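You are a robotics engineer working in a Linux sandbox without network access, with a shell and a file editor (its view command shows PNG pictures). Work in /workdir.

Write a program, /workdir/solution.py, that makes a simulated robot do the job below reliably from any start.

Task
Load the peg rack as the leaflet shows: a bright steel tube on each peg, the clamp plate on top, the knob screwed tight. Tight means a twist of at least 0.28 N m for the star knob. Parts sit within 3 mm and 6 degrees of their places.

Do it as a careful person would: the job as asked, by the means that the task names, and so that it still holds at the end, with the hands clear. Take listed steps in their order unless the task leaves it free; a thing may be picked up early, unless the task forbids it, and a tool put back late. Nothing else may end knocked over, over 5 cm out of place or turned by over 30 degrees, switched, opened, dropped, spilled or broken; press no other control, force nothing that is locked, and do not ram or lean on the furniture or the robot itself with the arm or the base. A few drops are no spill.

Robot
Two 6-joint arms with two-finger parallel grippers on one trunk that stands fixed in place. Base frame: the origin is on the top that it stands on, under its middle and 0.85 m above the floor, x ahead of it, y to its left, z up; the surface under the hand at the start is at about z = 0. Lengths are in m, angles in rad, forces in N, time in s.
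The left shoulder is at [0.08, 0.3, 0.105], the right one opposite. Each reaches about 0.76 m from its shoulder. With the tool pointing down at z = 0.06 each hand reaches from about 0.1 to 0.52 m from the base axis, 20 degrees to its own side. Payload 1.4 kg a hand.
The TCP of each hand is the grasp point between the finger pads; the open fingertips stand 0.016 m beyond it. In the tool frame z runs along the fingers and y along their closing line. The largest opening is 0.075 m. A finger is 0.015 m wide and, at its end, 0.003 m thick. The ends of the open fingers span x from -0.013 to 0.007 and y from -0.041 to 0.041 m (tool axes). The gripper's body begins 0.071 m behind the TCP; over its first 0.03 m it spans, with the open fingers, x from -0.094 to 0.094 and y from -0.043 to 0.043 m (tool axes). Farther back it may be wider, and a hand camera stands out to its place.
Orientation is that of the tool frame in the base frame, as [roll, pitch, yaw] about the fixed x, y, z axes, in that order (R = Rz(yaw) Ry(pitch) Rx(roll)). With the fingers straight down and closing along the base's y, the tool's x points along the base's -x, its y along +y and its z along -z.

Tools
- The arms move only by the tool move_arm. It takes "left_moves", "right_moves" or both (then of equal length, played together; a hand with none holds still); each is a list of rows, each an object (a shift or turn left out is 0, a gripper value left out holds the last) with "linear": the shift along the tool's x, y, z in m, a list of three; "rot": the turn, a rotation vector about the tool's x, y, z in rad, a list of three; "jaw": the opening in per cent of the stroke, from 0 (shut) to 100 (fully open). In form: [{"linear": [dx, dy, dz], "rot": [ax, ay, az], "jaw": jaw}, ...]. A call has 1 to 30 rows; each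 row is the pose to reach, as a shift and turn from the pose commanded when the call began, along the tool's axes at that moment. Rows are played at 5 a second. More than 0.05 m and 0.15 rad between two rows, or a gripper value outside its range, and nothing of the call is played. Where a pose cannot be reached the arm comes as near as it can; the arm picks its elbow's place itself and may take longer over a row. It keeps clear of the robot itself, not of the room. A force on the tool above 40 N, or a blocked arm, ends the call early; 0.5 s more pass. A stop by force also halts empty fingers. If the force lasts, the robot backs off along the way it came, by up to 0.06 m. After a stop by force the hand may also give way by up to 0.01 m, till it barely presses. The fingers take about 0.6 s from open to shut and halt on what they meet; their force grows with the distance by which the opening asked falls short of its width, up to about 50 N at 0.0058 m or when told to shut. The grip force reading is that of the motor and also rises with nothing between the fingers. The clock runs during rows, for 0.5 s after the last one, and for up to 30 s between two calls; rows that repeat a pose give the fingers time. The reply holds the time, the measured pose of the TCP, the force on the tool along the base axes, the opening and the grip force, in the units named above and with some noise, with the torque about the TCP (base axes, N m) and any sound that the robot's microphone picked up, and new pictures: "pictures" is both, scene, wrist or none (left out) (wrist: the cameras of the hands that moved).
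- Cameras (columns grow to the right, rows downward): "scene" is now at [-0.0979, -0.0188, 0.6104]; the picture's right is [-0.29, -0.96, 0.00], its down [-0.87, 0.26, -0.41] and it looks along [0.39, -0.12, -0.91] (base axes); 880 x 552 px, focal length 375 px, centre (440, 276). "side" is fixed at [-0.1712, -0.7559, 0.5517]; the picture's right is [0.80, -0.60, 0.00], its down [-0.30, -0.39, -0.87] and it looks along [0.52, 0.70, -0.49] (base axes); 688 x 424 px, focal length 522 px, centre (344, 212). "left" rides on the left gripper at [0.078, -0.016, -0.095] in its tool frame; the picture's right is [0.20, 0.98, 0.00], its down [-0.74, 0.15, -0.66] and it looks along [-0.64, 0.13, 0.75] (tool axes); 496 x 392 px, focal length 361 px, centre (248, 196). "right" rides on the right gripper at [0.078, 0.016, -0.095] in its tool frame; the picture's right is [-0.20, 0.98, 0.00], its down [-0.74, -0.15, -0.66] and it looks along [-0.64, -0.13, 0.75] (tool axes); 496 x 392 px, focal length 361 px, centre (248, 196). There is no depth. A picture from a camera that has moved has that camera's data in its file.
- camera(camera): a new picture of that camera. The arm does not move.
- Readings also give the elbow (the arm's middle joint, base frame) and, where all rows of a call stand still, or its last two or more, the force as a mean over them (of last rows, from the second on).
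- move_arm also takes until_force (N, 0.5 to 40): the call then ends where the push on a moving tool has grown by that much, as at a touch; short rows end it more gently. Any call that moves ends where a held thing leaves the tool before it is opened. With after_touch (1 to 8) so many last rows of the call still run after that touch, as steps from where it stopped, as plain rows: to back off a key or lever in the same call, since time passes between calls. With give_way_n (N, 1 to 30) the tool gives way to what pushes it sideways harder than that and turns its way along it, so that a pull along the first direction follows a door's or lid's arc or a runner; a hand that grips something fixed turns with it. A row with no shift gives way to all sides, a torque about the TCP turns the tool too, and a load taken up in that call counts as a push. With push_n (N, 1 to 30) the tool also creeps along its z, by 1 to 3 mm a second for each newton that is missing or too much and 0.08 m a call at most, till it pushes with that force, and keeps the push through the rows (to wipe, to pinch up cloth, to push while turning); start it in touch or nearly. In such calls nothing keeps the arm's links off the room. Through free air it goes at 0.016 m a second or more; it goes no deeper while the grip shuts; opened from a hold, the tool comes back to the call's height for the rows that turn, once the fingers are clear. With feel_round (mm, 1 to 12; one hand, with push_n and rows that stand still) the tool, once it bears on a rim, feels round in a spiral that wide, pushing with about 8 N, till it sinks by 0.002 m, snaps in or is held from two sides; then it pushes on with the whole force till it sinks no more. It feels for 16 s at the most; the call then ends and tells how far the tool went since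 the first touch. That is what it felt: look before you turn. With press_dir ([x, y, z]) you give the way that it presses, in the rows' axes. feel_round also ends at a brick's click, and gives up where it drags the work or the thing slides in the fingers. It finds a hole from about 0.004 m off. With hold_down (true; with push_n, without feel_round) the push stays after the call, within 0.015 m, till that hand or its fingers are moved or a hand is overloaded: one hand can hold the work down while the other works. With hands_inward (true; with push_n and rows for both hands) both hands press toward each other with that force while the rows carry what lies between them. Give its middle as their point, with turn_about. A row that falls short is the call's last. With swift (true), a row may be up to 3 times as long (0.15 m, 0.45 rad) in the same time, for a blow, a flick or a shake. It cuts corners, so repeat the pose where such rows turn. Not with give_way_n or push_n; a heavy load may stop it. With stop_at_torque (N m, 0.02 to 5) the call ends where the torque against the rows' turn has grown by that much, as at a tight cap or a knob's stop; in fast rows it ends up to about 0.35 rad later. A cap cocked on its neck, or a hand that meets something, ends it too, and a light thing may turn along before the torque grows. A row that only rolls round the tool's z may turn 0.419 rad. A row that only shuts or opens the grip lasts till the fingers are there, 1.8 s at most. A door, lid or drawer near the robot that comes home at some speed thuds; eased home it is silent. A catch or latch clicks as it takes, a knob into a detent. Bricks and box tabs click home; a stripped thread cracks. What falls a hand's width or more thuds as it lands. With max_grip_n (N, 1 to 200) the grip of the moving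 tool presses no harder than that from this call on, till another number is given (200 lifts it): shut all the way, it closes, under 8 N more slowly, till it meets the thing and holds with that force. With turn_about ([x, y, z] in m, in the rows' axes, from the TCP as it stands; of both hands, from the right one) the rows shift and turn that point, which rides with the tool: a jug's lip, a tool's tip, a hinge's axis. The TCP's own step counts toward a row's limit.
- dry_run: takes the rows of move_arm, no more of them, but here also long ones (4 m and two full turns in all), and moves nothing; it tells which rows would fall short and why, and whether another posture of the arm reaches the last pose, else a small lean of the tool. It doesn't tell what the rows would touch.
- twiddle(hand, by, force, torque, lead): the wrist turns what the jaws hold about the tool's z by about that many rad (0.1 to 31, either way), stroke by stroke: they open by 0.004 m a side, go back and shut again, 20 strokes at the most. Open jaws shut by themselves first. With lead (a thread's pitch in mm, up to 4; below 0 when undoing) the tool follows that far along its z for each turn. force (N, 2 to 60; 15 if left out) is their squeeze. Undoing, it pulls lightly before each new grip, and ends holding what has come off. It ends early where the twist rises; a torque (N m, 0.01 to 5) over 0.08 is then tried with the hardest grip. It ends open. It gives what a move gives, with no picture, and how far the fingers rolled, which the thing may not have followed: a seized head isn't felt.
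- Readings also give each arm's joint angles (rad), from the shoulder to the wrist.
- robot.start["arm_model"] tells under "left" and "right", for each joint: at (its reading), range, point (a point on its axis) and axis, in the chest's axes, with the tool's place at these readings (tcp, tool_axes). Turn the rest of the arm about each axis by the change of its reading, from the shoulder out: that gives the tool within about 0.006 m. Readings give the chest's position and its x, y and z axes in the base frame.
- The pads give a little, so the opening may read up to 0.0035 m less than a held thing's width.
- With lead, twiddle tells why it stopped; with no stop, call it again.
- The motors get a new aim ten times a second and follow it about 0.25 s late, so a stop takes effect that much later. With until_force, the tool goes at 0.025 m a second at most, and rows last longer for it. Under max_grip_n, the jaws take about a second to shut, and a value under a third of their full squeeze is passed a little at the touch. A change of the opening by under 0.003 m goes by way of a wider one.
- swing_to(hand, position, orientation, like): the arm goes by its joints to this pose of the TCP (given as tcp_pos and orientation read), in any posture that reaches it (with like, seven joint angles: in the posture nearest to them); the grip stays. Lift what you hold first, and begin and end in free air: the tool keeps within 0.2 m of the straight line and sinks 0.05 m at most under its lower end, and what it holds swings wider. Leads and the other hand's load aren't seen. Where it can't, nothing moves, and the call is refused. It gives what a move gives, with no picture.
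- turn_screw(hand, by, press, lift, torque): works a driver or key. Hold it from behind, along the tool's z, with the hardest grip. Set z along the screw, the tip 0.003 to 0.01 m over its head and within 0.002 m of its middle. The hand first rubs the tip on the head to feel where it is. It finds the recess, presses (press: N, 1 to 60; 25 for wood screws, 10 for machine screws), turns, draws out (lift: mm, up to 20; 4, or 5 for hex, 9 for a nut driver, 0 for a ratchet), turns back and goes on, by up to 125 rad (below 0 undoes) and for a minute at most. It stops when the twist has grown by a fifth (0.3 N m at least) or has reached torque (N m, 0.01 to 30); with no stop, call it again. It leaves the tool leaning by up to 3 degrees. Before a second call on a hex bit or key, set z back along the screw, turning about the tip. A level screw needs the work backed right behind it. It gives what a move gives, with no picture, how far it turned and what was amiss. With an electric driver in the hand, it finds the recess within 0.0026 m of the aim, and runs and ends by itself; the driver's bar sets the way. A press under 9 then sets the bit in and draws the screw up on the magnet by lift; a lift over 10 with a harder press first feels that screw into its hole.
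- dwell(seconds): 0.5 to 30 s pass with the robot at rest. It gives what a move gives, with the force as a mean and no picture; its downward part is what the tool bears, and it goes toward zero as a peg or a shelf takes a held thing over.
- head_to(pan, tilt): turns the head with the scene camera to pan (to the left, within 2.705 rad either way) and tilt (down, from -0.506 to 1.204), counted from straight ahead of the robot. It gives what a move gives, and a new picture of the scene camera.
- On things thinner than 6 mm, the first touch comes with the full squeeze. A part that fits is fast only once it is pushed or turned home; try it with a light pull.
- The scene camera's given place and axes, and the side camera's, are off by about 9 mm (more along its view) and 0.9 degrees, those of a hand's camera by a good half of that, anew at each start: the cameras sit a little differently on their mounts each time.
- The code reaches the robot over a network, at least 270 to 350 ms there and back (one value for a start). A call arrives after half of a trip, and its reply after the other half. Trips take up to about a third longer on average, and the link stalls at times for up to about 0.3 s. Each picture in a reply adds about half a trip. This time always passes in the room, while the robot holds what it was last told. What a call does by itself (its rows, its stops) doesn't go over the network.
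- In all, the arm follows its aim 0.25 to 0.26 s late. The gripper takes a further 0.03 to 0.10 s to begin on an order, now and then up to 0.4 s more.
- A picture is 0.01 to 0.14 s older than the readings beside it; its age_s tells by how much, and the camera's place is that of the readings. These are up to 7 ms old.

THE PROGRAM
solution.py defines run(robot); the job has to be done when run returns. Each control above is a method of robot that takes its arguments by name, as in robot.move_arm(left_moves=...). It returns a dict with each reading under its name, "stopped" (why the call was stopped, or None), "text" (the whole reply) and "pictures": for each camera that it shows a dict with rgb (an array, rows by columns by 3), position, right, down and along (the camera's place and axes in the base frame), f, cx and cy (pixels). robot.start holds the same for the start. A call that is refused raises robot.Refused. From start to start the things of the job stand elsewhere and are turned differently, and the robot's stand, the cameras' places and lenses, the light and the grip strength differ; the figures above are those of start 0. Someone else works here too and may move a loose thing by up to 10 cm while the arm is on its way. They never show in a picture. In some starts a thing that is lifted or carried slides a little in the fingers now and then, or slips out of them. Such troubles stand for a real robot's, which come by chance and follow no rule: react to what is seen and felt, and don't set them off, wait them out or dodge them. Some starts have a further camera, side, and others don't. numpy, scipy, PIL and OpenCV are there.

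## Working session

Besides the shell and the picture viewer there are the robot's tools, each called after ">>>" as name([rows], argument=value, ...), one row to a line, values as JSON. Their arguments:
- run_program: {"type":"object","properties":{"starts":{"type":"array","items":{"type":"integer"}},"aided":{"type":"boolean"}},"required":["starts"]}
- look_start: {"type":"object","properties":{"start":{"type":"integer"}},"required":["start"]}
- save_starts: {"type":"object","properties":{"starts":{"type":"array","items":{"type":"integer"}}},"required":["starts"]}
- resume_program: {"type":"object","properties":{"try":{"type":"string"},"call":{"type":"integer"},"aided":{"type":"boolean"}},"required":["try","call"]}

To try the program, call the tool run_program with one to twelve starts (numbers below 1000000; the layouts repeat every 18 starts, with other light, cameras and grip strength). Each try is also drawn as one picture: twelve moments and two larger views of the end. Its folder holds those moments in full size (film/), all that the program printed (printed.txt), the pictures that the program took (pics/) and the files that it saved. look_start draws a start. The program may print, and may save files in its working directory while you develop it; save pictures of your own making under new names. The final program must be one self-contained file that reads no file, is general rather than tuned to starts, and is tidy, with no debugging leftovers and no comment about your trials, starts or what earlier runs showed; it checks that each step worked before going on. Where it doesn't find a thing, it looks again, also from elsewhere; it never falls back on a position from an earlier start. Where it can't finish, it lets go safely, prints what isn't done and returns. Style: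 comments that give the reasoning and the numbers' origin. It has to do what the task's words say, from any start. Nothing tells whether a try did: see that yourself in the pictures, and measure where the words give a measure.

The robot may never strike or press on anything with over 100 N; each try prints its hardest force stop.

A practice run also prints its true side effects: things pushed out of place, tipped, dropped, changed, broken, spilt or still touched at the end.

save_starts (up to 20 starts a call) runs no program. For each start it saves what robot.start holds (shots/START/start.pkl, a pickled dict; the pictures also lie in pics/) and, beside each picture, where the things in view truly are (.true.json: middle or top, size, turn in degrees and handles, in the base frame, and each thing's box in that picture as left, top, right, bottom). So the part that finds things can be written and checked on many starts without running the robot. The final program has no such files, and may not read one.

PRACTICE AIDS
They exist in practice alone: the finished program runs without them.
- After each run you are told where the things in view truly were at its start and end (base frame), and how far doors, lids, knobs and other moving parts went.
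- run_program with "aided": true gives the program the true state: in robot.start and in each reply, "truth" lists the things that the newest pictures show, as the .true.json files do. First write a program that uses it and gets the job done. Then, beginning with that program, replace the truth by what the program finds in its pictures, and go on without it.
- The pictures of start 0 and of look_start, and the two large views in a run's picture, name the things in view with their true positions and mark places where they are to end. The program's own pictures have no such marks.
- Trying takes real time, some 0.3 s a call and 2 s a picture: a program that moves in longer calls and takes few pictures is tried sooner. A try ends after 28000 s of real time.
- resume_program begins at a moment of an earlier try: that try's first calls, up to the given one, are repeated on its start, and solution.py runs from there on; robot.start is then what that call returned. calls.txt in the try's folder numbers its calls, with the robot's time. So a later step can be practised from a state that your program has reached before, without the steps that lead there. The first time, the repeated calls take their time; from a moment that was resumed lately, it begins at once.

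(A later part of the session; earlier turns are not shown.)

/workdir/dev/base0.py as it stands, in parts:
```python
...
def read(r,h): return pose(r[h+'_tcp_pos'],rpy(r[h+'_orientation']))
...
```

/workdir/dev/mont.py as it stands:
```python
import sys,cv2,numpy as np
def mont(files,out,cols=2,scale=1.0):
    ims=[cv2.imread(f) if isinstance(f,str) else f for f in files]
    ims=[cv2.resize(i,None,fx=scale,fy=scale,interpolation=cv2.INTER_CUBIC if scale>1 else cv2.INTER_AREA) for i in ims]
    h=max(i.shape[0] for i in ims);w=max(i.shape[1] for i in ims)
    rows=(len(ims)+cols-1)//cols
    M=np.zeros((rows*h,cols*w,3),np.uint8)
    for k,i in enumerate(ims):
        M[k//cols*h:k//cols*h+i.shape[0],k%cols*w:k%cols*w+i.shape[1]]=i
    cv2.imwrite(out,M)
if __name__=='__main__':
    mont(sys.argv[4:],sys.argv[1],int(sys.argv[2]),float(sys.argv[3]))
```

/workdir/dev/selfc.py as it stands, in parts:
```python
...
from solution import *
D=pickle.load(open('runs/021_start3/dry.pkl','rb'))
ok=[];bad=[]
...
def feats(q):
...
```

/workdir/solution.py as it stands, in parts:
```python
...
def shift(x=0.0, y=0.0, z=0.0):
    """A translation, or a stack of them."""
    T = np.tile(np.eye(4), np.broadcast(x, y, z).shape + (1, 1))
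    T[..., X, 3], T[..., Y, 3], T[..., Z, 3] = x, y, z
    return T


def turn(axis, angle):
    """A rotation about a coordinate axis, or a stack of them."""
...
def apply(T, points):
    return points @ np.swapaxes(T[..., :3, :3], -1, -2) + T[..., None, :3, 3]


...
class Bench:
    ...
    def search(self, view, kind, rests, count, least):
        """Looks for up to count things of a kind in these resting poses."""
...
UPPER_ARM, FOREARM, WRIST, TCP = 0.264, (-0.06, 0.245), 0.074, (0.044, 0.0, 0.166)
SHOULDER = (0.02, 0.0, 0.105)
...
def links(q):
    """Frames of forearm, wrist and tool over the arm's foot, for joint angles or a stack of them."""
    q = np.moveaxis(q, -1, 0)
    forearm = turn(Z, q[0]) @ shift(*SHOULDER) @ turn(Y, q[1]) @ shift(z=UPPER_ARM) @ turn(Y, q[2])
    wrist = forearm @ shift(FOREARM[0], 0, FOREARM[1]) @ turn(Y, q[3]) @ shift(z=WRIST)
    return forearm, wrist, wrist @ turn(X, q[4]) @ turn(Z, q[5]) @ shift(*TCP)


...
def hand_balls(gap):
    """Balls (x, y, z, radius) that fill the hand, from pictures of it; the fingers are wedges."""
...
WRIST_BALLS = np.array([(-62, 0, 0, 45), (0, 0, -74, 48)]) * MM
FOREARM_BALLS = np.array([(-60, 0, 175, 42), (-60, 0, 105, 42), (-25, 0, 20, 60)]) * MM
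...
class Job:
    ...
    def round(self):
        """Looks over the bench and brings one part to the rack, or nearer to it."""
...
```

```bash
cd /workdir; cat dev/ex6.py; python3 - <<'E'
import pickle,re,collections
D=pickle.load(open('runs/021_start3/dry.pkl','rb'))
print(len(D),D[0][0].shape)
c=collections.Counter(re.sub(r'[\d.]+','#',t)[:260] for p,t in D)
for k,v in c.most_common(8): print(v,k)
E
export OMP_NUM_THREADS=1; python3 dev/selfc.py; python3 dev/mont.py /tmp/m.png 3 0.5 runs/026_start45/d{173,209,210,225,239,256}_again.jpg
```

```text
def run(robot):
    job = Job(robot); job.begin(); arm = job.arms[0]
    rng = np.random.default_rng(0); out = []
    arm.move(np.linspace(arm.q, [0, 0, 1.5, 1.0, 0, 0], 10), 0.05)
    while len(out) < 700:
        r, a = rng.uniform(.09, .3), rng.uniform(-1.9, 1.3)
        T = shift(.06 + r * np.cos(a), .3 + r * np.sin(a), rng.uniform(.02, .12)) @ turn(Z, rng.uniform(0, 7)) @ turn(Y, rng.uniform(-1, 1)) @ DOWN
        q = arm.solve(T)
        if np.isnan(q).any(): continue
        via = q.copy(); via[1] -= .3; via[2] -= .3; via[4] *= .3
        path = np.r_[np.linspace(arm.command, via, 13)[1:], np.linspace(via, q, 19)[1:]]
        start = links(arm.command)[2]
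        rows = [{"linear": s[:3].tolist(), "rot": s[3:].tolist()} for s in (change(start, P) for P in links(path)[2])]
        try: out.append((path, robot.dry_run(left_moves=rows)['text']))
        except robot.Refused as e: out.append((path, 'REFUSED ' + str(e)))
    pickle.dump(out, open('dry.pkl', 'wb'))
    for a in job.arms: a.move(np.linspace(a.q, PARK, 10))
    for pan in (-.9, -.3, .3, .9): job.head_view(pan)
700 (30, 6)
530 every row is in reach
6 left hand would fall short: row #, #, #, #, #, # (row #: the arm would meet the robot's body; short by # m and # rad; no clear posture reaches the last pose from here)
6 left hand would fall short: row #, #, #, #, #, #, #, #, #, #, #, #, #, #, #, #, #, #, # (row #: the arm would meet the robot's body; short by # m and # rad; no clear posture reaches the last pose from here)
6 left hand would fall short: row # (row #: joint # at its end (# is at the shoulder); short by # m and # rad; another posture of the arm reaches the last pose)
5 left hand would fall short: row # (row #: the arm would meet the robot's body; short by # m and # rad; another posture of the arm reaches the last pose)
5 left hand would fall short: row #, #, # (row #: the arm would meet the robot's body; short by # m and # rad; no clear posture reaches the last pose from here; it does with the tool turned by [-#, #, #] rad about the base axes)
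5 left hand would fall short: row #, #, #, #, #, #, # (row #: the arm would meet the robot's body; short by # m and # rad; no clear posture reaches the last pose from here)
4 left hand would fall short: row #, #, #, #, #, #, #, #, #, #, #, #, #, #, #, #, #, #, #, #, # (row #: the arm would meet the robot's body; short by # m and # rad; no clear posture reaches the last pose from here)
2529 151
mast ok pct [-0.039 -0.018 -0.008  0.011]
foot ok pct [0.022 0.036 0.05  0.063]
upper ok pct [0.005 0.017 0.026 0.039]
[ 63. 192. 174.] [ 7 48 48] [-2.27 -0.47  2.05  1.14 -0.18  1.14]
[ 59. 176. 159.] [ 3 47 47] [-1.77 -0.6   2.12  1.17  0.08  1.51]
[ 99. 103.  87.] [29 24 57] [-0.87 -0.1   2.61  0.94  0.69 -1.05]
[ 48. 180. 140.] [ 7 61 61] [-2.07 -0.4   1.88  1.15 -0.02  0.64]
[71. 97. 79.] [61 60 59] [-0.99 -0.6   2.85  0.51  0.65 -2.03]
[ 36. 213. 189.] [39 23 23] [-1.91 -0.44  1.92  1.21 -0.1  -2.  ]
[119.  90.  74.] [61 26 57] [-0.72 -0.21  2.58  1.04  0.52 -0.95]
[120.  89.  72.] [ 2 23 20] [ 1.27 -0.69  2.32  1.39 -0.11 -1.9 ]
[96. 90. 70.] [ 3 26 26] [-1.4  -0.56  2.52  1.09 -0.18 -1.48]
[101.  88.  79.] [ 2 61 61] [ 1.23 -0.84  2.8   0.24  0.38  0.36]
[ 33. 150. 130.] [ 3 45 46] [-1.58 -0.35  2.36  0.99 -0.09  1.64]
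[ 29. 233. 187.] [62  2 62] [-1.17  0.37  1.88  1.25  0.72 -1.07]
[139.  82.  83.] [ 2 61 55] [ 1.66 -0.67  2.75  0.66  0.71  1.05]
[ 25. 194. 176.] [ 5 47 47] [-1.82 -0.56  2.21  0.94  0.07  1.5 ]
[ 24. 131.  94.] [49 61 61] [-1.53  0.02  2.09  1.11 -0.08  0.45]
[31. 87. 59.] [ 3 61 61] [-1.85 -0.37  2.37  1.16 -0.16  0.56]
[120.  77.  57.] [23 47 47] [-1.31 -0.68  2.52  1.19  0.26  1.63]
[101.  72.  54.] [ 3 25 25] [-1.6  -0.73  2.52  1.27 -0.47 -1.93]
[ 14. 205. 183.] [42  2  4] [-1.87 -0.57  2.22  0.79 -0.22 -1.44]
[193.  65.  45.] [ 2 57 57] [ 0.41 -0.8   2.66  1.   -0.32 -1.  ]
[132.  60.  42.] [ 3 45 45] [-1.75 -0.95  2.49  1.33 -0.44  1.43]
[168.  55.  43.] [ 3 45 45] [-1.19 -0.93  2.4   1.43 -0.13  2.02]
[142.  50.  35.] [45 61 61] [-1.07 -0.8   2.39  1.05  0.01  0.39]
[258.  44.  33.] [ 4 61 61] [-0.26 -1.12  2.35  1.02  0.09  0.18]
[-13. 134. 116.] [ 3 61 61] [-1.76 -0.2   2.3   1.   -0.09  0.86]
[-19. 192. 138.] [ 3 62 62] [-1.7  -0.12  1.74  1.13  0.02 -0.28]
[-22. 240. 124.] [ 4  2 62] [-1.69  0.23  1.27  1.46  0.02 -0.15]
[91. 60.  2.] [ 3 61 61] [-1.4  -0.46  2.4   1.3  -0.06  0.16]
```

View /tmp/m.png

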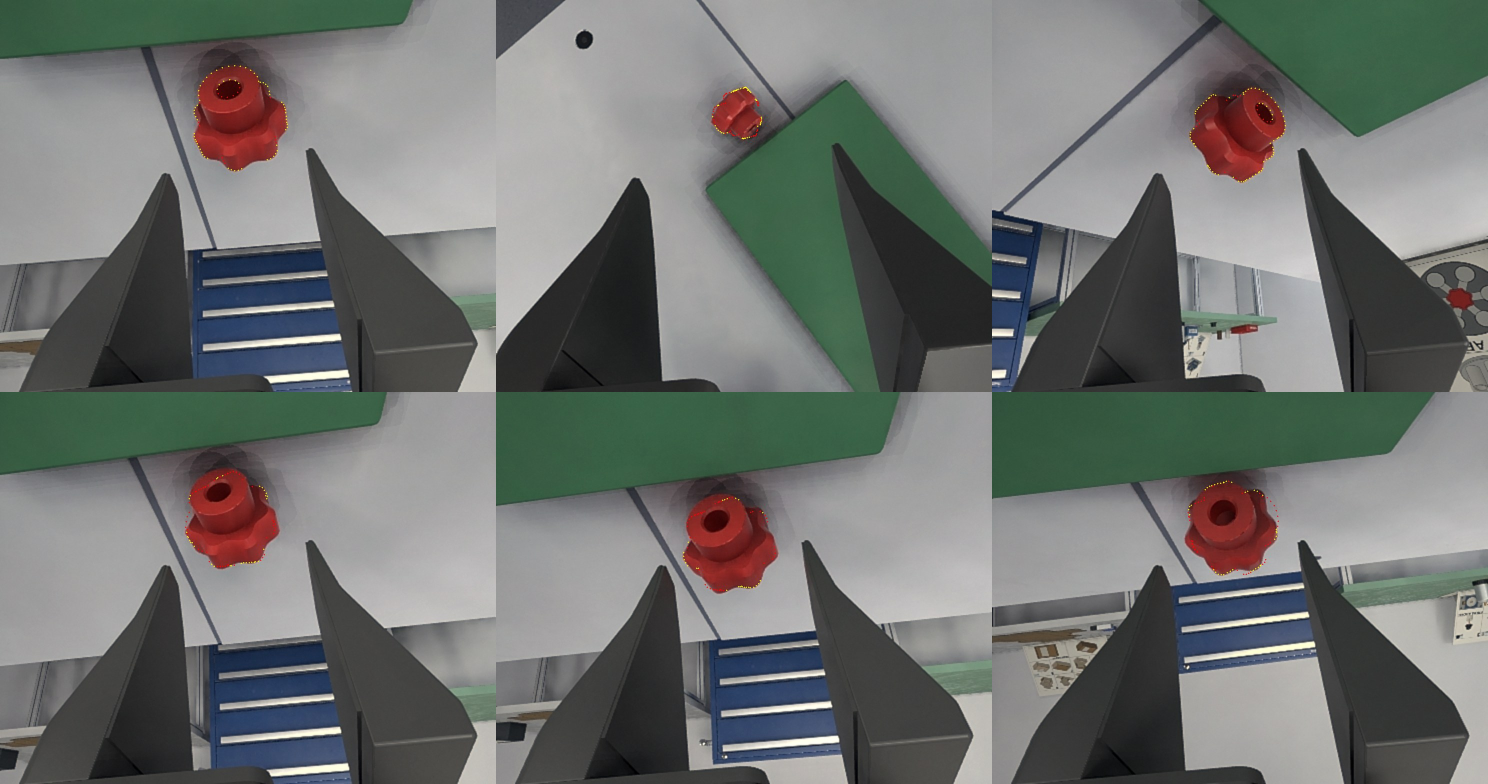

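```bash
cd /workdir; cat > dev/t43.py <<'E'
import pickle,re,sys,glob
sys.path.insert(0,'/workdir')
from solution import *
exec(open('dev/selfc.py').read().split("Fo,Io=")[0].split("from solution import *")[1])
ev=[]
for d in sorted(glob.glob('runs/02[3-9]_*')):
    for i,(n,kw,r) in enumerate(pickle.load(open(d+'/trail.pkl','rb'))):
        if "would meet" in r['text'] and n=='move_arm':
            h='left' if 'left_moves' in kw else 'right';j=r[h+'_joint angles'];flip=-1 if h=='left' else 1
            q=np.array([flip*j[0],j[1],j[3],j[4],flip*(j[5]-np.pi/2),flip*j[6]])
            ql=q if h=='left' else q*[-1,1,1,1,-1,-1]
            F,I=feats(ql[None]);ev.append(ql)
            print(d[5:],i+1,h,len(kw[h+'_moves']),re.search(r'row \d+:',r['text']).group(0),q.round(2),(F[0]*1000).round(),I[0],np.round(r[h+'_tcp_pos'],3),r[h+'_finger_gap'])
pickle.dump(ev,open('/tmp/ev.pkl','wb'))
E
python3 dev/t43.py; python3 - <<'E'
import sys; sys.path.insert(0,'/workdir')
from solution import *
print(np.c_[np.arange(5,5+len(hand_balls(.05))),hand_balls(.05)*1000][[2,15,16,17,18,21,42,40,41,43,44,45,46,47,48,49,50,51,52,53,54,55,56,57]].round().astype(int).tolist())
E
```

```text
024_start19 323 right 8 row 6: [-0.63 -0.61  2.44  1.24 -0.04 -1.02] [180.  72.  53.] [ 2 48 48] [ 0.135 -0.392  0.073] 0.059
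026_start43 108 left 7 row 4: [-2.22 -0.1   2.46  0.97 -0.5   0.56] [71. 93. 70.] [23 61 61] [0.061 0.136 0.037] 0.0491
026_start43 121 left 7 row 4: [-2.22 -0.11  2.47  0.97 -0.5   0.56] [72. 93. 70.] [23 61 61] [0.061 0.136 0.038] 0.0486
026_start43 133 right 6 row 3: [ 1.58  0.77  0.99  1.35  0.08 -1.81] [ 17. 250. 204.] [1 2 4] [0.11  0.174 0.072] 0.057
026_start43 276 right 28 row 26: [-0.08 -0.59  2.42  1.22 -0.   -0.92] [235.  79.  61.] [ 2 48 48] [ 0.178 -0.344  0.077] 0.0531
026_start45 197 right 8 row 2: [-1.39 -0.59  2.66  0.44 -0.51 -0.7 ] [149. 102.  91.] [ 2 61 61] [ 0.156 -0.514  0.053] 0.0409
[[7, 5, 27, 14, 2], [20, -52, 35, -40, 10], [21, -28, 35, -40, 10], [22, -4, 35, -40, 10], [23, -78, 39, -60, 14], [26, -6, 39, -60, 14], [47, -30, -39, -60, 14], [45, -78, -39, -60, 14], [46, -54, -39, -60, 14], [48, -6, -39, -60, 14], [49, -76, -28, -90, 22], [50, -76, 0, -90, 22], [51, -76, 28, -90, 22], [52, -44, -28, -90, 22], [53, -44, 0, -90, 22], [54, -44, 28, -90, 22], [55, -12, -28, -90, 22], [56, -12, 0, -90, 22], [57, -12, 28, -90, 22], [58, -44, 0, -120, 36], [59, -44, 0, -150, 36], [60, -44, 0, -185, 36], [61, 88, -18, -106, 24], [62, 88, 18, -106, 24]]
```

```bash
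cd /workdir; cat > dev/t44.py <<'E'
import pickle,re,sys,glob
sys.path.insert(0,'/workdir')
from solution import *
np.set_printoptions(linewidth=200,suppress=True)
D=pickle.load(open('runs/021_start3/dry.pkl','rb'))
ok=[];bad=[];prev=[]
for p,t in D:
    m=re.search(r"\(row (\d+): the arm would meet",t)
    if m: k=int(m.group(1))-1; bad.append(p[k]); prev.append(p[k-1]); ok+=list(p[8:max(k,8)])
    elif 'every row' in t: ok+=list(p[14::2])
ev=pickle.load(open('/tmp/ev.pkl','rb'))
ok=np.array(ok);bad=np.array(bad+ev)
foot=shift(.06,.3)
G=dict(elbow=[2],fore=[0,1],wrist=[3,4],tips=list(range(5,17))+list(range(27,39)),roots=list(range(17,27))+list(range(39,49)),rail=list(range(49,58)),motor=[58,59,60],cam=[61,62,63,64])
def feats(q):
    groups=FOREARM_BALLS,WRIST_BALLS,hand_balls(.05)
    M=np.concatenate([apply(foot@f,g[:,:3]) for f,g in zip(links(q),groups)],-2);R=np.concatenate(groups)[:,3]
    def seg(a,b):
        a,b=np.array(a,float),np.array(b,float)
        d=b-a; t=np.clip(((M-a)*d).sum(-1,keepdims=True)/(d*d).sum(-1,keepdims=True),0,1); return norm(M-a-t*d,axis=-1)-R
    sh=(foot@turn(Z,q[:,0])@shift(*SHOULDER)); el=sh@turn(Y,q[:,1])@shift(z=UPPER_ARM)
    B=dict(mast=seg([0,0,.0],[0,0,.7]),base=seg([0,0,-.1],[0,0,.02]),foot=seg([.06,.3,0],[.06,.3,.06]),sh=seg(sh[:,None,:3,3],sh[:,None,:3,3]+1e-4),up=seg(sh[:,None,:3,3],el[:,None,:3,3]))
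    names=[(b,g) for b in B for g in G if b=='mast' or g not in('elbow','fore') and (b in('base',) or g!='wrist')]
    return names,np.array([B[b][:,G[g]].min(1) for b,g in names]).T
N,Fo=feats(ok);_,Fb=feats(bad)
print(len(ok),len(bad))
left=np.ones(len(bad),bool);okl=np.ones(len(ok),bool)
while left.any():
    best=max(((left&(Fb[:,k]<=t)).sum()/(3+(okl&(Fo[:,k]<=t)).sum()),k,t) for k in range(len(N)) for t in Fb[left,k])
    _,k,t=best;print(N[k],round(t*1000),'bad',(left&(Fb[:,k]<=t)).sum(),'ok lost',(okl&(Fo[:,k]<=t)).sum(),'ev',np.nonzero((left&(Fb[:,k]<=t))[-len(ev):])[0]);left&=Fb[:,k]>t;okl&=Fo[:,k]>t
print(okl.mean())
for k,n in enumerate(N): print(n,(np.percentile(Fo[:,k],[0,.2,1])*1000).round(),end='; ')
E
python3 dev/t44.py
```

```text
5992 157
('up', 'roots') 45 bad 14 ok lost 1 ev []
('foot', 'roots') 71 bad 4 ok lost 0 ev []
('base', 'tips') 55 bad 4 ok lost 0 ev []
('mast', 'motor') -2 bad 12 ok lost 7 ev []
('sh', 'cam') 12 bad 3 ok lost 0 ev []
('sh', 'roots') 47 bad 7 ok lost 7 ev []
('up', 'motor') 61 bad 2 ok lost 0 ev []
('up', 'tips') 48 bad 2 ok lost 0 ev []
('mast', 'rail') -16 bad 2 ok lost 0 ev []
('base', 'cam') 76 bad 2 ok lost 1 ev []
('mast', 'motor') 1 bad 3 ok lost 3 ev []
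('mast', 'roots') -6 bad 3 ok lost 3 ev []
('mast', 'tips') 1 bad 3 ok lost 3 ev []
('up', 'cam') 13 bad 3 ok lost 5 ev []
('base', 'rail') 76 bad 1 ok lost 0 ev []
('mast', 'fore') -8 bad 1 ok lost 0 ev []
('sh', 'cam') 17 bad 2 ok lost 5 ev []
('foot', 'roots') 74 bad 2 ok lost 5 ev []
('mast', 'wrist') -19 bad 5 ok lost 17 ev []
('mast', 'motor') 8 bad 1 ok lost 1 ev []
('sh', 'cam') 37 bad 11 ok lost 53 ev []
('foot', 'motor') 114 bad 1 ok lost 1 ev []
('sh', 'roots') 50 bad 5 ok lost 23 ev []
('base', 'roots') 86 bad 4 ok lost 18 ev [1 2]
('up', 'cam') 29 bad 6 ok lost 30 ev []
('mast', 'tips') 31 bad 12 ok lost 66 ev []
('mast', 'rail') -13 bad 1 ok lost 0 ev []
('foot', 'cam') 52 bad 1 ok lost 3 ev []
('foot', 'rail') 108 bad 10 ok lost 59 ev []
('mast', 'wrist') -13 bad 2 ok lost 11 ev []
('sh', 'roots') 53 bad 3 ok lost 22 ev [0]
('mast', 'elbow') 32 bad 1 ok lost 6 ev [3]
('up', 'cam') 30 bad 1 ok lost 7 ev []
('base', 'tips') 68 bad 1 ok lost 7 ev []
('up', 'cam') 35 bad 3 ok lost 32 ev []
('sh', 'cam') 40 bad 1 ok lost 9 ev []
('base', 'roots') 92 bad 1 ok lost 11 ev []
('foot', 'rail') 113 bad 2 ok lost 28 ev []
('base', 'wrist') 187 bad 2 ok lost 39 ev []
('mast', 'tips') 39 bad 2 ok lost 42 ev []
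('mast', 'wrist') 4 bad 1 ok lost 20 ev []
('foot', 'roots') 97 bad 2 ok lost 44 ev [4]
('mast', 'roots') 12 bad 1 ok lost 36 ev []
('mast', 'tips') 48 bad 1 ok lost 35 ev []
('mast', 'tips') 63 bad 2 ok lost 86 ev []
('foot', 'cam') 88 bad 1 ok lost 45 ev []
('foot', 'tips') 103 bad 1 ok lost 104 ev []
('sh', 'tips') 83 bad 1 ok lost 86 ev []
('foot', 'cam') 102 bad 1 ok lost 107 ev [5]
0.8184245660881175
('mast', 'elbow') [27. 37. 73.]; ('mast', 'fore') [-8. 12. 70.]; ('mast', 'wrist') [-39. -27.  -6.]; ('mast', 'tips') [-2.  8. 25.]; ('mast', 'roots') [-11.  -3.   6.]; ('mast', 'rail') [-16. -13.   4.]; ('mast', 'motor') [-30.   2.  26.]; ('mast', 'cam') [-20. -12.   1.]; ('base', 'wrist') [ 70. 131. 178.]; ('base', 'tips') [58. 71. 89.]; ('base', 'roots') [ 68.  82. 100.]; ('base', 'rail') [ 76.  91. 131.]; ('base', 'motor') [ 87. 126. 163.]; ('base', 'cam') [ 66. 116. 147.]; ('foot', 'tips') [66. 74. 86.]; ('foot', 'roots') [71. 77. 86.]; ('foot', 'rail') [ 72.  87. 104.]; ('foot', 'motor') [103. 118. 133.]; ('foot', 'cam') [31. 52. 72.]; ('sh', 'tips') [47. 54. 63.]; ('sh', 'roots') [44. 48. 53.]; ('sh', 'rail') [41. 49. 62.]; ('sh', 'motor') [62. 75. 90.]; ('sh', 'cam') [13. 20. 37.]; ('up', 'tips') [47. 54. 63.]; ('up', 'roots') [44. 48. 53.]; ('up', 'rail') [41. 49. 61.]; ('up', 'motor') [63. 75. 90.]; ('up', 'cam') [ 6. 16. 28.]; 
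```

```bash
cd /workdir; ls runs/021_start3/pics | tail -5; python3 dev/mont.py /tmp/m.png 2 0.8 start0/pics/000_side.png $(ls runs/021_start3/pics/*scene.png | tail -4 | head -3)
```

```text
745_scene.png
746_scene.json
746_scene.png
747_scene.json
747_scene.png
```

View /tmp/m.png

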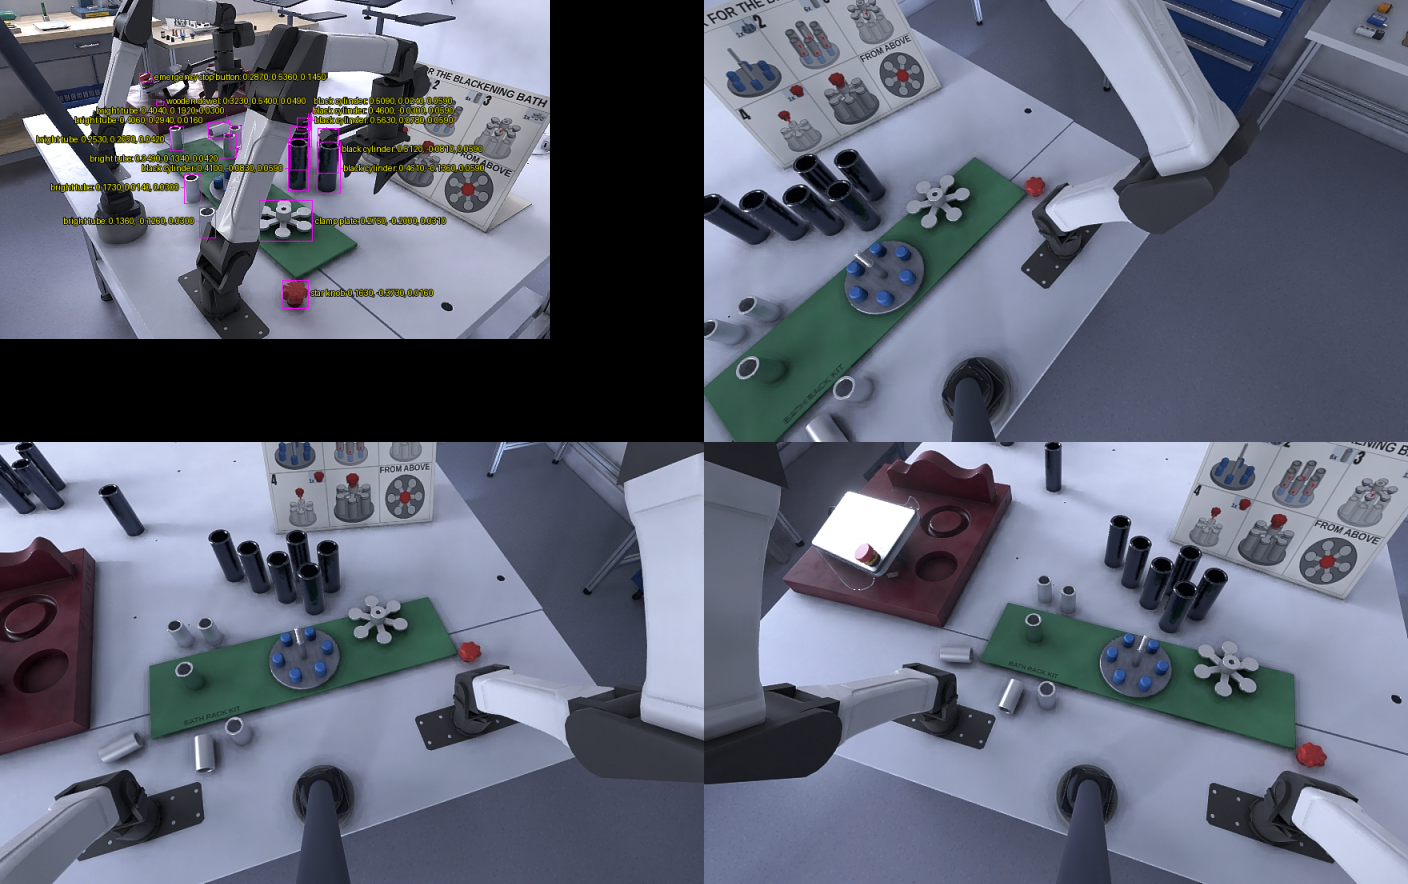

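```bash
cd /workdir; python3 - <<'E'
s=open('dev/t44.py').read()
s=s.replace("mast=seg([0,0,.0],[0,0,.7])","mast=seg([0,0,.0],[-.09,0,.5]),plate=norm(np.maximum(abs(M-[.06,.3,0])-[.036,.1,.01],0),axis=-1)-R")
s=s.replace("(b in('base',)","(b in('base','plate')").replace("/(3+(okl","/(10+(okl")
open('dev/t44.py','w').write(s)
E
python3 dev/t44.py
```

```text
5992 157
('mast', 'rail') 17 bad 21 ok lost 4 ev []
('up', 'roots') 45 bad 18 ok lost 3 ev []
('mast', 'tips') 25 bad 8 ok lost 7 ev []
('foot', 'roots') 73 bad 6 ok lost 3 ev []
('mast', 'wrist') 11 bad 6 ok lost 3 ev []
('up', 'cam') 13 bad 6 ok lost 5 ev []
('base', 'tips') 55 bad 4 ok lost 0 ev []
('plate', 'cam') 30 bad 5 ok lost 4 ev []
('plate', 'tips') 44 bad 20 ok lost 47 ev [1 2]
('mast', 'cam') -6 bad 4 ok lost 6 ev []
('mast', 'roots') 23 bad 5 ok lost 10 ev []
('sh', 'roots') 48 bad 4 ok lost 9 ev []
('sh', 'cam') 37 bad 13 ok lost 58 ev []
('base', 'roots') 74 bad 2 ok lost 4 ev []
('up', 'cam') 29 bad 5 ok lost 29 ev []
('mast', 'tips') 46 bad 6 ok lost 38 ev []
('foot', 'motor') 118 bad 2 ok lost 7 ev []
('up', 'tips') 47 bad 1 ok lost 0 ev []
('base', 'cam') 76 bad 1 ok lost 0 ev []
('sh', 'roots') 53 bad 5 ok lost 46 ev [0]
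('plate', 'cam') 36 bad 1 ok lost 4 ev [5]
('up', 'cam') 35 bad 3 ok lost 34 ev []
('mast', 'roots') 27 bad 1 ok lost 5 ev []
('up', 'rail') 55 bad 1 ok lost 10 ev []
('sh', 'cam') 40 bad 1 ok lost 10 ev []
('base', 'roots') 86 bad 1 ok lost 12 ev []
('mast', 'fore') 74 bad 1 ok lost 16 ev [3]
('mast', 'tips') 54 bad 1 ok lost 26 ev []
('base', 'rail') 137 bad 1 ok lost 42 ev []
('foot', 'roots') 97 bad 1 ok lost 81 ev [4]
('mast', 'roots') 74 bad 2 ok lost 230 ev []
('sh', 'tips') 83 bad 1 ok lost 168 ev []
0.8462950600801068
('mast', 'elbow') [25. 51. 78.]; ('mast', 'fore') [ 52.  69. 113.]; ('mast', 'wrist') [ 6. 14. 31.]; ('mast', 'tips') [19. 29. 48.]; ('mast', 'roots') [-1. 22. 32.]; ('mast', 'rail') [ 9. 20. 35.]; ('mast', 'motor') [29. 47. 60.]; ('mast', 'cam') [-15.  -6.  15.]; ('plate', 'wrist') [ 92. 138. 170.]; ('plate', 'tips') [15. 33. 46.]; ('plate', 'roots') [ 9. 38. 60.]; ('plate', 'rail') [21. 66. 92.]; ('plate', 'motor') [ 56.  97. 123.]; ('plate', 'cam') [16. 36. 64.]; ('base', 'wrist') [ 70. 131. 178.]; ('base', 'tips') [58. 71. 89.]; ('base', 'roots') [ 68.  82. 100.]; ('base', 'rail') [ 76.  91. 131.]; ('base', 'motor') [ 87. 126. 163.]; ('base', 'cam') [ 66. 116. 147.]; ('foot', 'tips') [66. 74. 86.]; ('foot', 'roots') [71. 77. 86.]; ('foot', 'rail') [ 72.  87. 104.]; ('foot', 'motor') [103. 118. 133.]; ('foot', 'cam') [31. 52. 72.]; ('sh', 'tips') [47. 54. 63.]; ('sh', 'roots') [44. 48. 53.]; ('sh', 'rail') [41. 49. 62.]; ('sh', 'motor') [62. 75. 90.]; ('sh', 'cam') [13. 20. 37.]; ('up', 'tips') [47. 54. 63.]; ('up', 'roots') [44. 48. 53.]; ('up', 'rail') [41. 49. 61.]; ('up', 'motor') [63. 75. 90.]; ('up', 'cam') [ 6. 16. 28.]; 
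```

```bash
cd /workdir; cat > dev/t45.py <<'E'
exec(open('dev/t44.py').read().split("G=dict")[0])
def gaps(q,up=.05,ft=.075,pl=.07,ms=.03,cam=.012):
    groups=FOREARM_BALLS,WRIST_BALLS,hand_balls(.05)
    L=links(q);M=np.concatenate([apply(foot@f,g[:,:3]) for f,g in zip(L,groups)],-2);R=np.concatenate(groups)[:,3].copy();R[-4:]-=cam
    sh=(foot@turn(Z,q[:,0])@shift(*SHOULDER))[:,None,:3,3];el=(foot@L[0])[:,None,:3,3];t=np.linspace(0,1,7)[:,None]
    own=np.concatenate([sh*(1-t)+el*t,np.broadcast_to([(.06,.3,.04),(.06,.23,0),(.06,.37,0)],(len(q),3,3))],1)
    g1=(norm(M[:,5:,None]-own[:,None],axis=-1)-R[5:,None]-np.array([up]*7+[ft,pl,pl])).min((1,2))
    mast=np.linspace([0,0,0],[-.09,0,.5],15)
    g2=(norm(M[:,:,None]-mast,axis=-1)-R[:,None]-np.array([.07]+[ms]*14)).min((1,2))
    return np.minimum(g1,g2)
for kw in dict(),dict(up=.055),dict(up=.055,pl=.075,ms=.035),dict(cam=0),dict(cam=.02):
    o,b=gaps(ok,**kw),gaps(bad,**kw);print(kw,[(round((b<t).mean(),2),round((o<t).mean(),3)) for t in(-.01,-.005,0,.005,.01,.02)],(b[-6:]*1000).round())
E
python3 dev/t45.py
```

```text
{} [(0.45, 0.026), (0.64, 0.039), (0.84, 0.064), (0.91, 0.095), (0.92, 0.131), (0.96, 0.211)] [ 3.  1.  1. 44. 11.  4.]
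{'up': 0.055} [(0.55, 0.031), (0.78, 0.053), (0.88, 0.086), (0.91, 0.118), (0.92, 0.158), (0.97, 0.239)] [-2.  1.  1. 44.  6.  4.]
{'up': 0.055, 'pl': 0.075, 'ms': 0.035} [(0.63, 0.038), (0.83, 0.063), (0.91, 0.094), (0.92, 0.13), (0.96, 0.168), (0.97, 0.249)] [-2. -4. -4. 39.  6. -1.]
{'cam': 0} [(0.57, 0.05), (0.71, 0.072), (0.87, 0.104), (0.92, 0.141), (0.92, 0.179), (0.96, 0.261)] [ 3.  1.  1. 44. 11. -8.]
{'cam': 0.02} [(0.39, 0.015), (0.55, 0.027), (0.77, 0.05), (0.87, 0.077), (0.9, 0.109), (0.96, 0.18)] [ 3.  1.  1. 44. 11. 12.]
```

```bash
cd /workdir; python3 - <<'E'
import pickle,numpy as np
for run,h,rg in ('026_start40','right',range(100,106)),('026_start45','right',range(177,182)):
    T=pickle.load(open(f'runs/{run}/trail.pkl','rb'))
    for i in rg:
        n,kw,r=T[i];print(i+1,n,r[h+'_tcp_pos'],r[h+'_ft_force'],r[h+'_ft_torque'],r[h+'_finger_gap'])
E
grep -E "^ *(97|10[5-9]|11[0-9]) " runs/026_start40/log.txt | grep -E "PLAN| at |again" | cut -c1-200;  python3 dev/mont.py /tmp/m.png 3 0.5 runs/026_start40/d101_again.jpg $(ls runs/026_start40/d09*_survey.jpg | tail -1) $(ls runs/026_start40/pics/10[5-6]*right.png | head -1)
```

```text
101 move_arm [0.3945, -0.0594, 0.0881] [-1.2, 1.7, 2.5] [0.01, 0.09, -0.04] 0.0431
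102 move_arm [0.3935, -0.0567, 0.087] [0.7, 0.4, 3.7] [-0.04, 0.09, 0.04] 0.0431
103 move_arm [0.3943, -0.0577, 0.0848] [-2.1, -2.6, 1.1] [0.01, 0.05, 0.12] 0.0431
104 move_arm [0.3985, -0.0545, 0.0607] [4.3, 4.0, 9.5] [-0.03, -0.45, 0.04] 0.043
105 move_arm [0.399, -0.0526, 0.0602] [0.5, 2.0, 6.4] [-0.21, -0.25, 0.07] 0.0509
106 move_arm [0.39, -0.0596, 0.0951] [-0.3, -0.5, -4.6] [0.03, -0.07, 0.01] 0.051
178 move_arm [0.283, -0.7705, 0.0553] [3.8, -6.3, 3.1] [0.08, 0.07, -0.1] 0.0668
179 move_arm [0.2816, -0.7677, 0.0597] [-1.8, 5.7, -0.2] [0.02, 0.07, -0.08] 0.0668
180 move_arm [0.2843, -0.7823, 0.0382] [-0.6, 2.9, 1.5] [0.08, 0.13, -0.02] 0.0668
181 move_arm [0.2845, -0.783, 0.0351] [2.3, -2.5, 2.7] [0.11, 0.07, -0.06] 0.075
182 move_arm [0.2822, -0.766, 0.0734] [-0.6, -1.5, -2.9] [-0.07, -0.08, 0.08] 0.075
 97   331 PLAN tube right [ 0.399 -0.079  0.029] [0. 0. 1.] -> True [ 0.277 -0.152  0.052] [0. 0. 1.] (1.7, 1.36, 0.24, -9) [ 0.63  0.58  1.15  1.26 -0.04 -0.14] [0.6  0.01 1.84 1.3  0.13 1.6 ]
109   368 PLAN tube right [ 0.403 -0.08   0.03 ] [-0.  0.  1.] -> True [ 0.277 -0.152  0.052] [0. 0. 1.] (2.74, 2.36, 0.27, -9) [ 0.63  0.58  1.15  1.26 -0.06 -0.31] [0.6  0.01 1.85 1.33 0.12 1.78]
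112   382 again True [(0.67, array([-0.2,  0.4,  0.5]), array([-0.01, -0.  ,  1.  ]))]
114   387 again True [(0.69, array([-1.9,  2. , -0.1]), array([-0.01, -0.  ,  1.  ]))]
117   394 at 0.043 [-0.3  1.4 -2.9 -2.6 -2.   3.9]ls: cannot access 'runs/026_start40/pics/10[5-6]*right.png': No such file or directory
```

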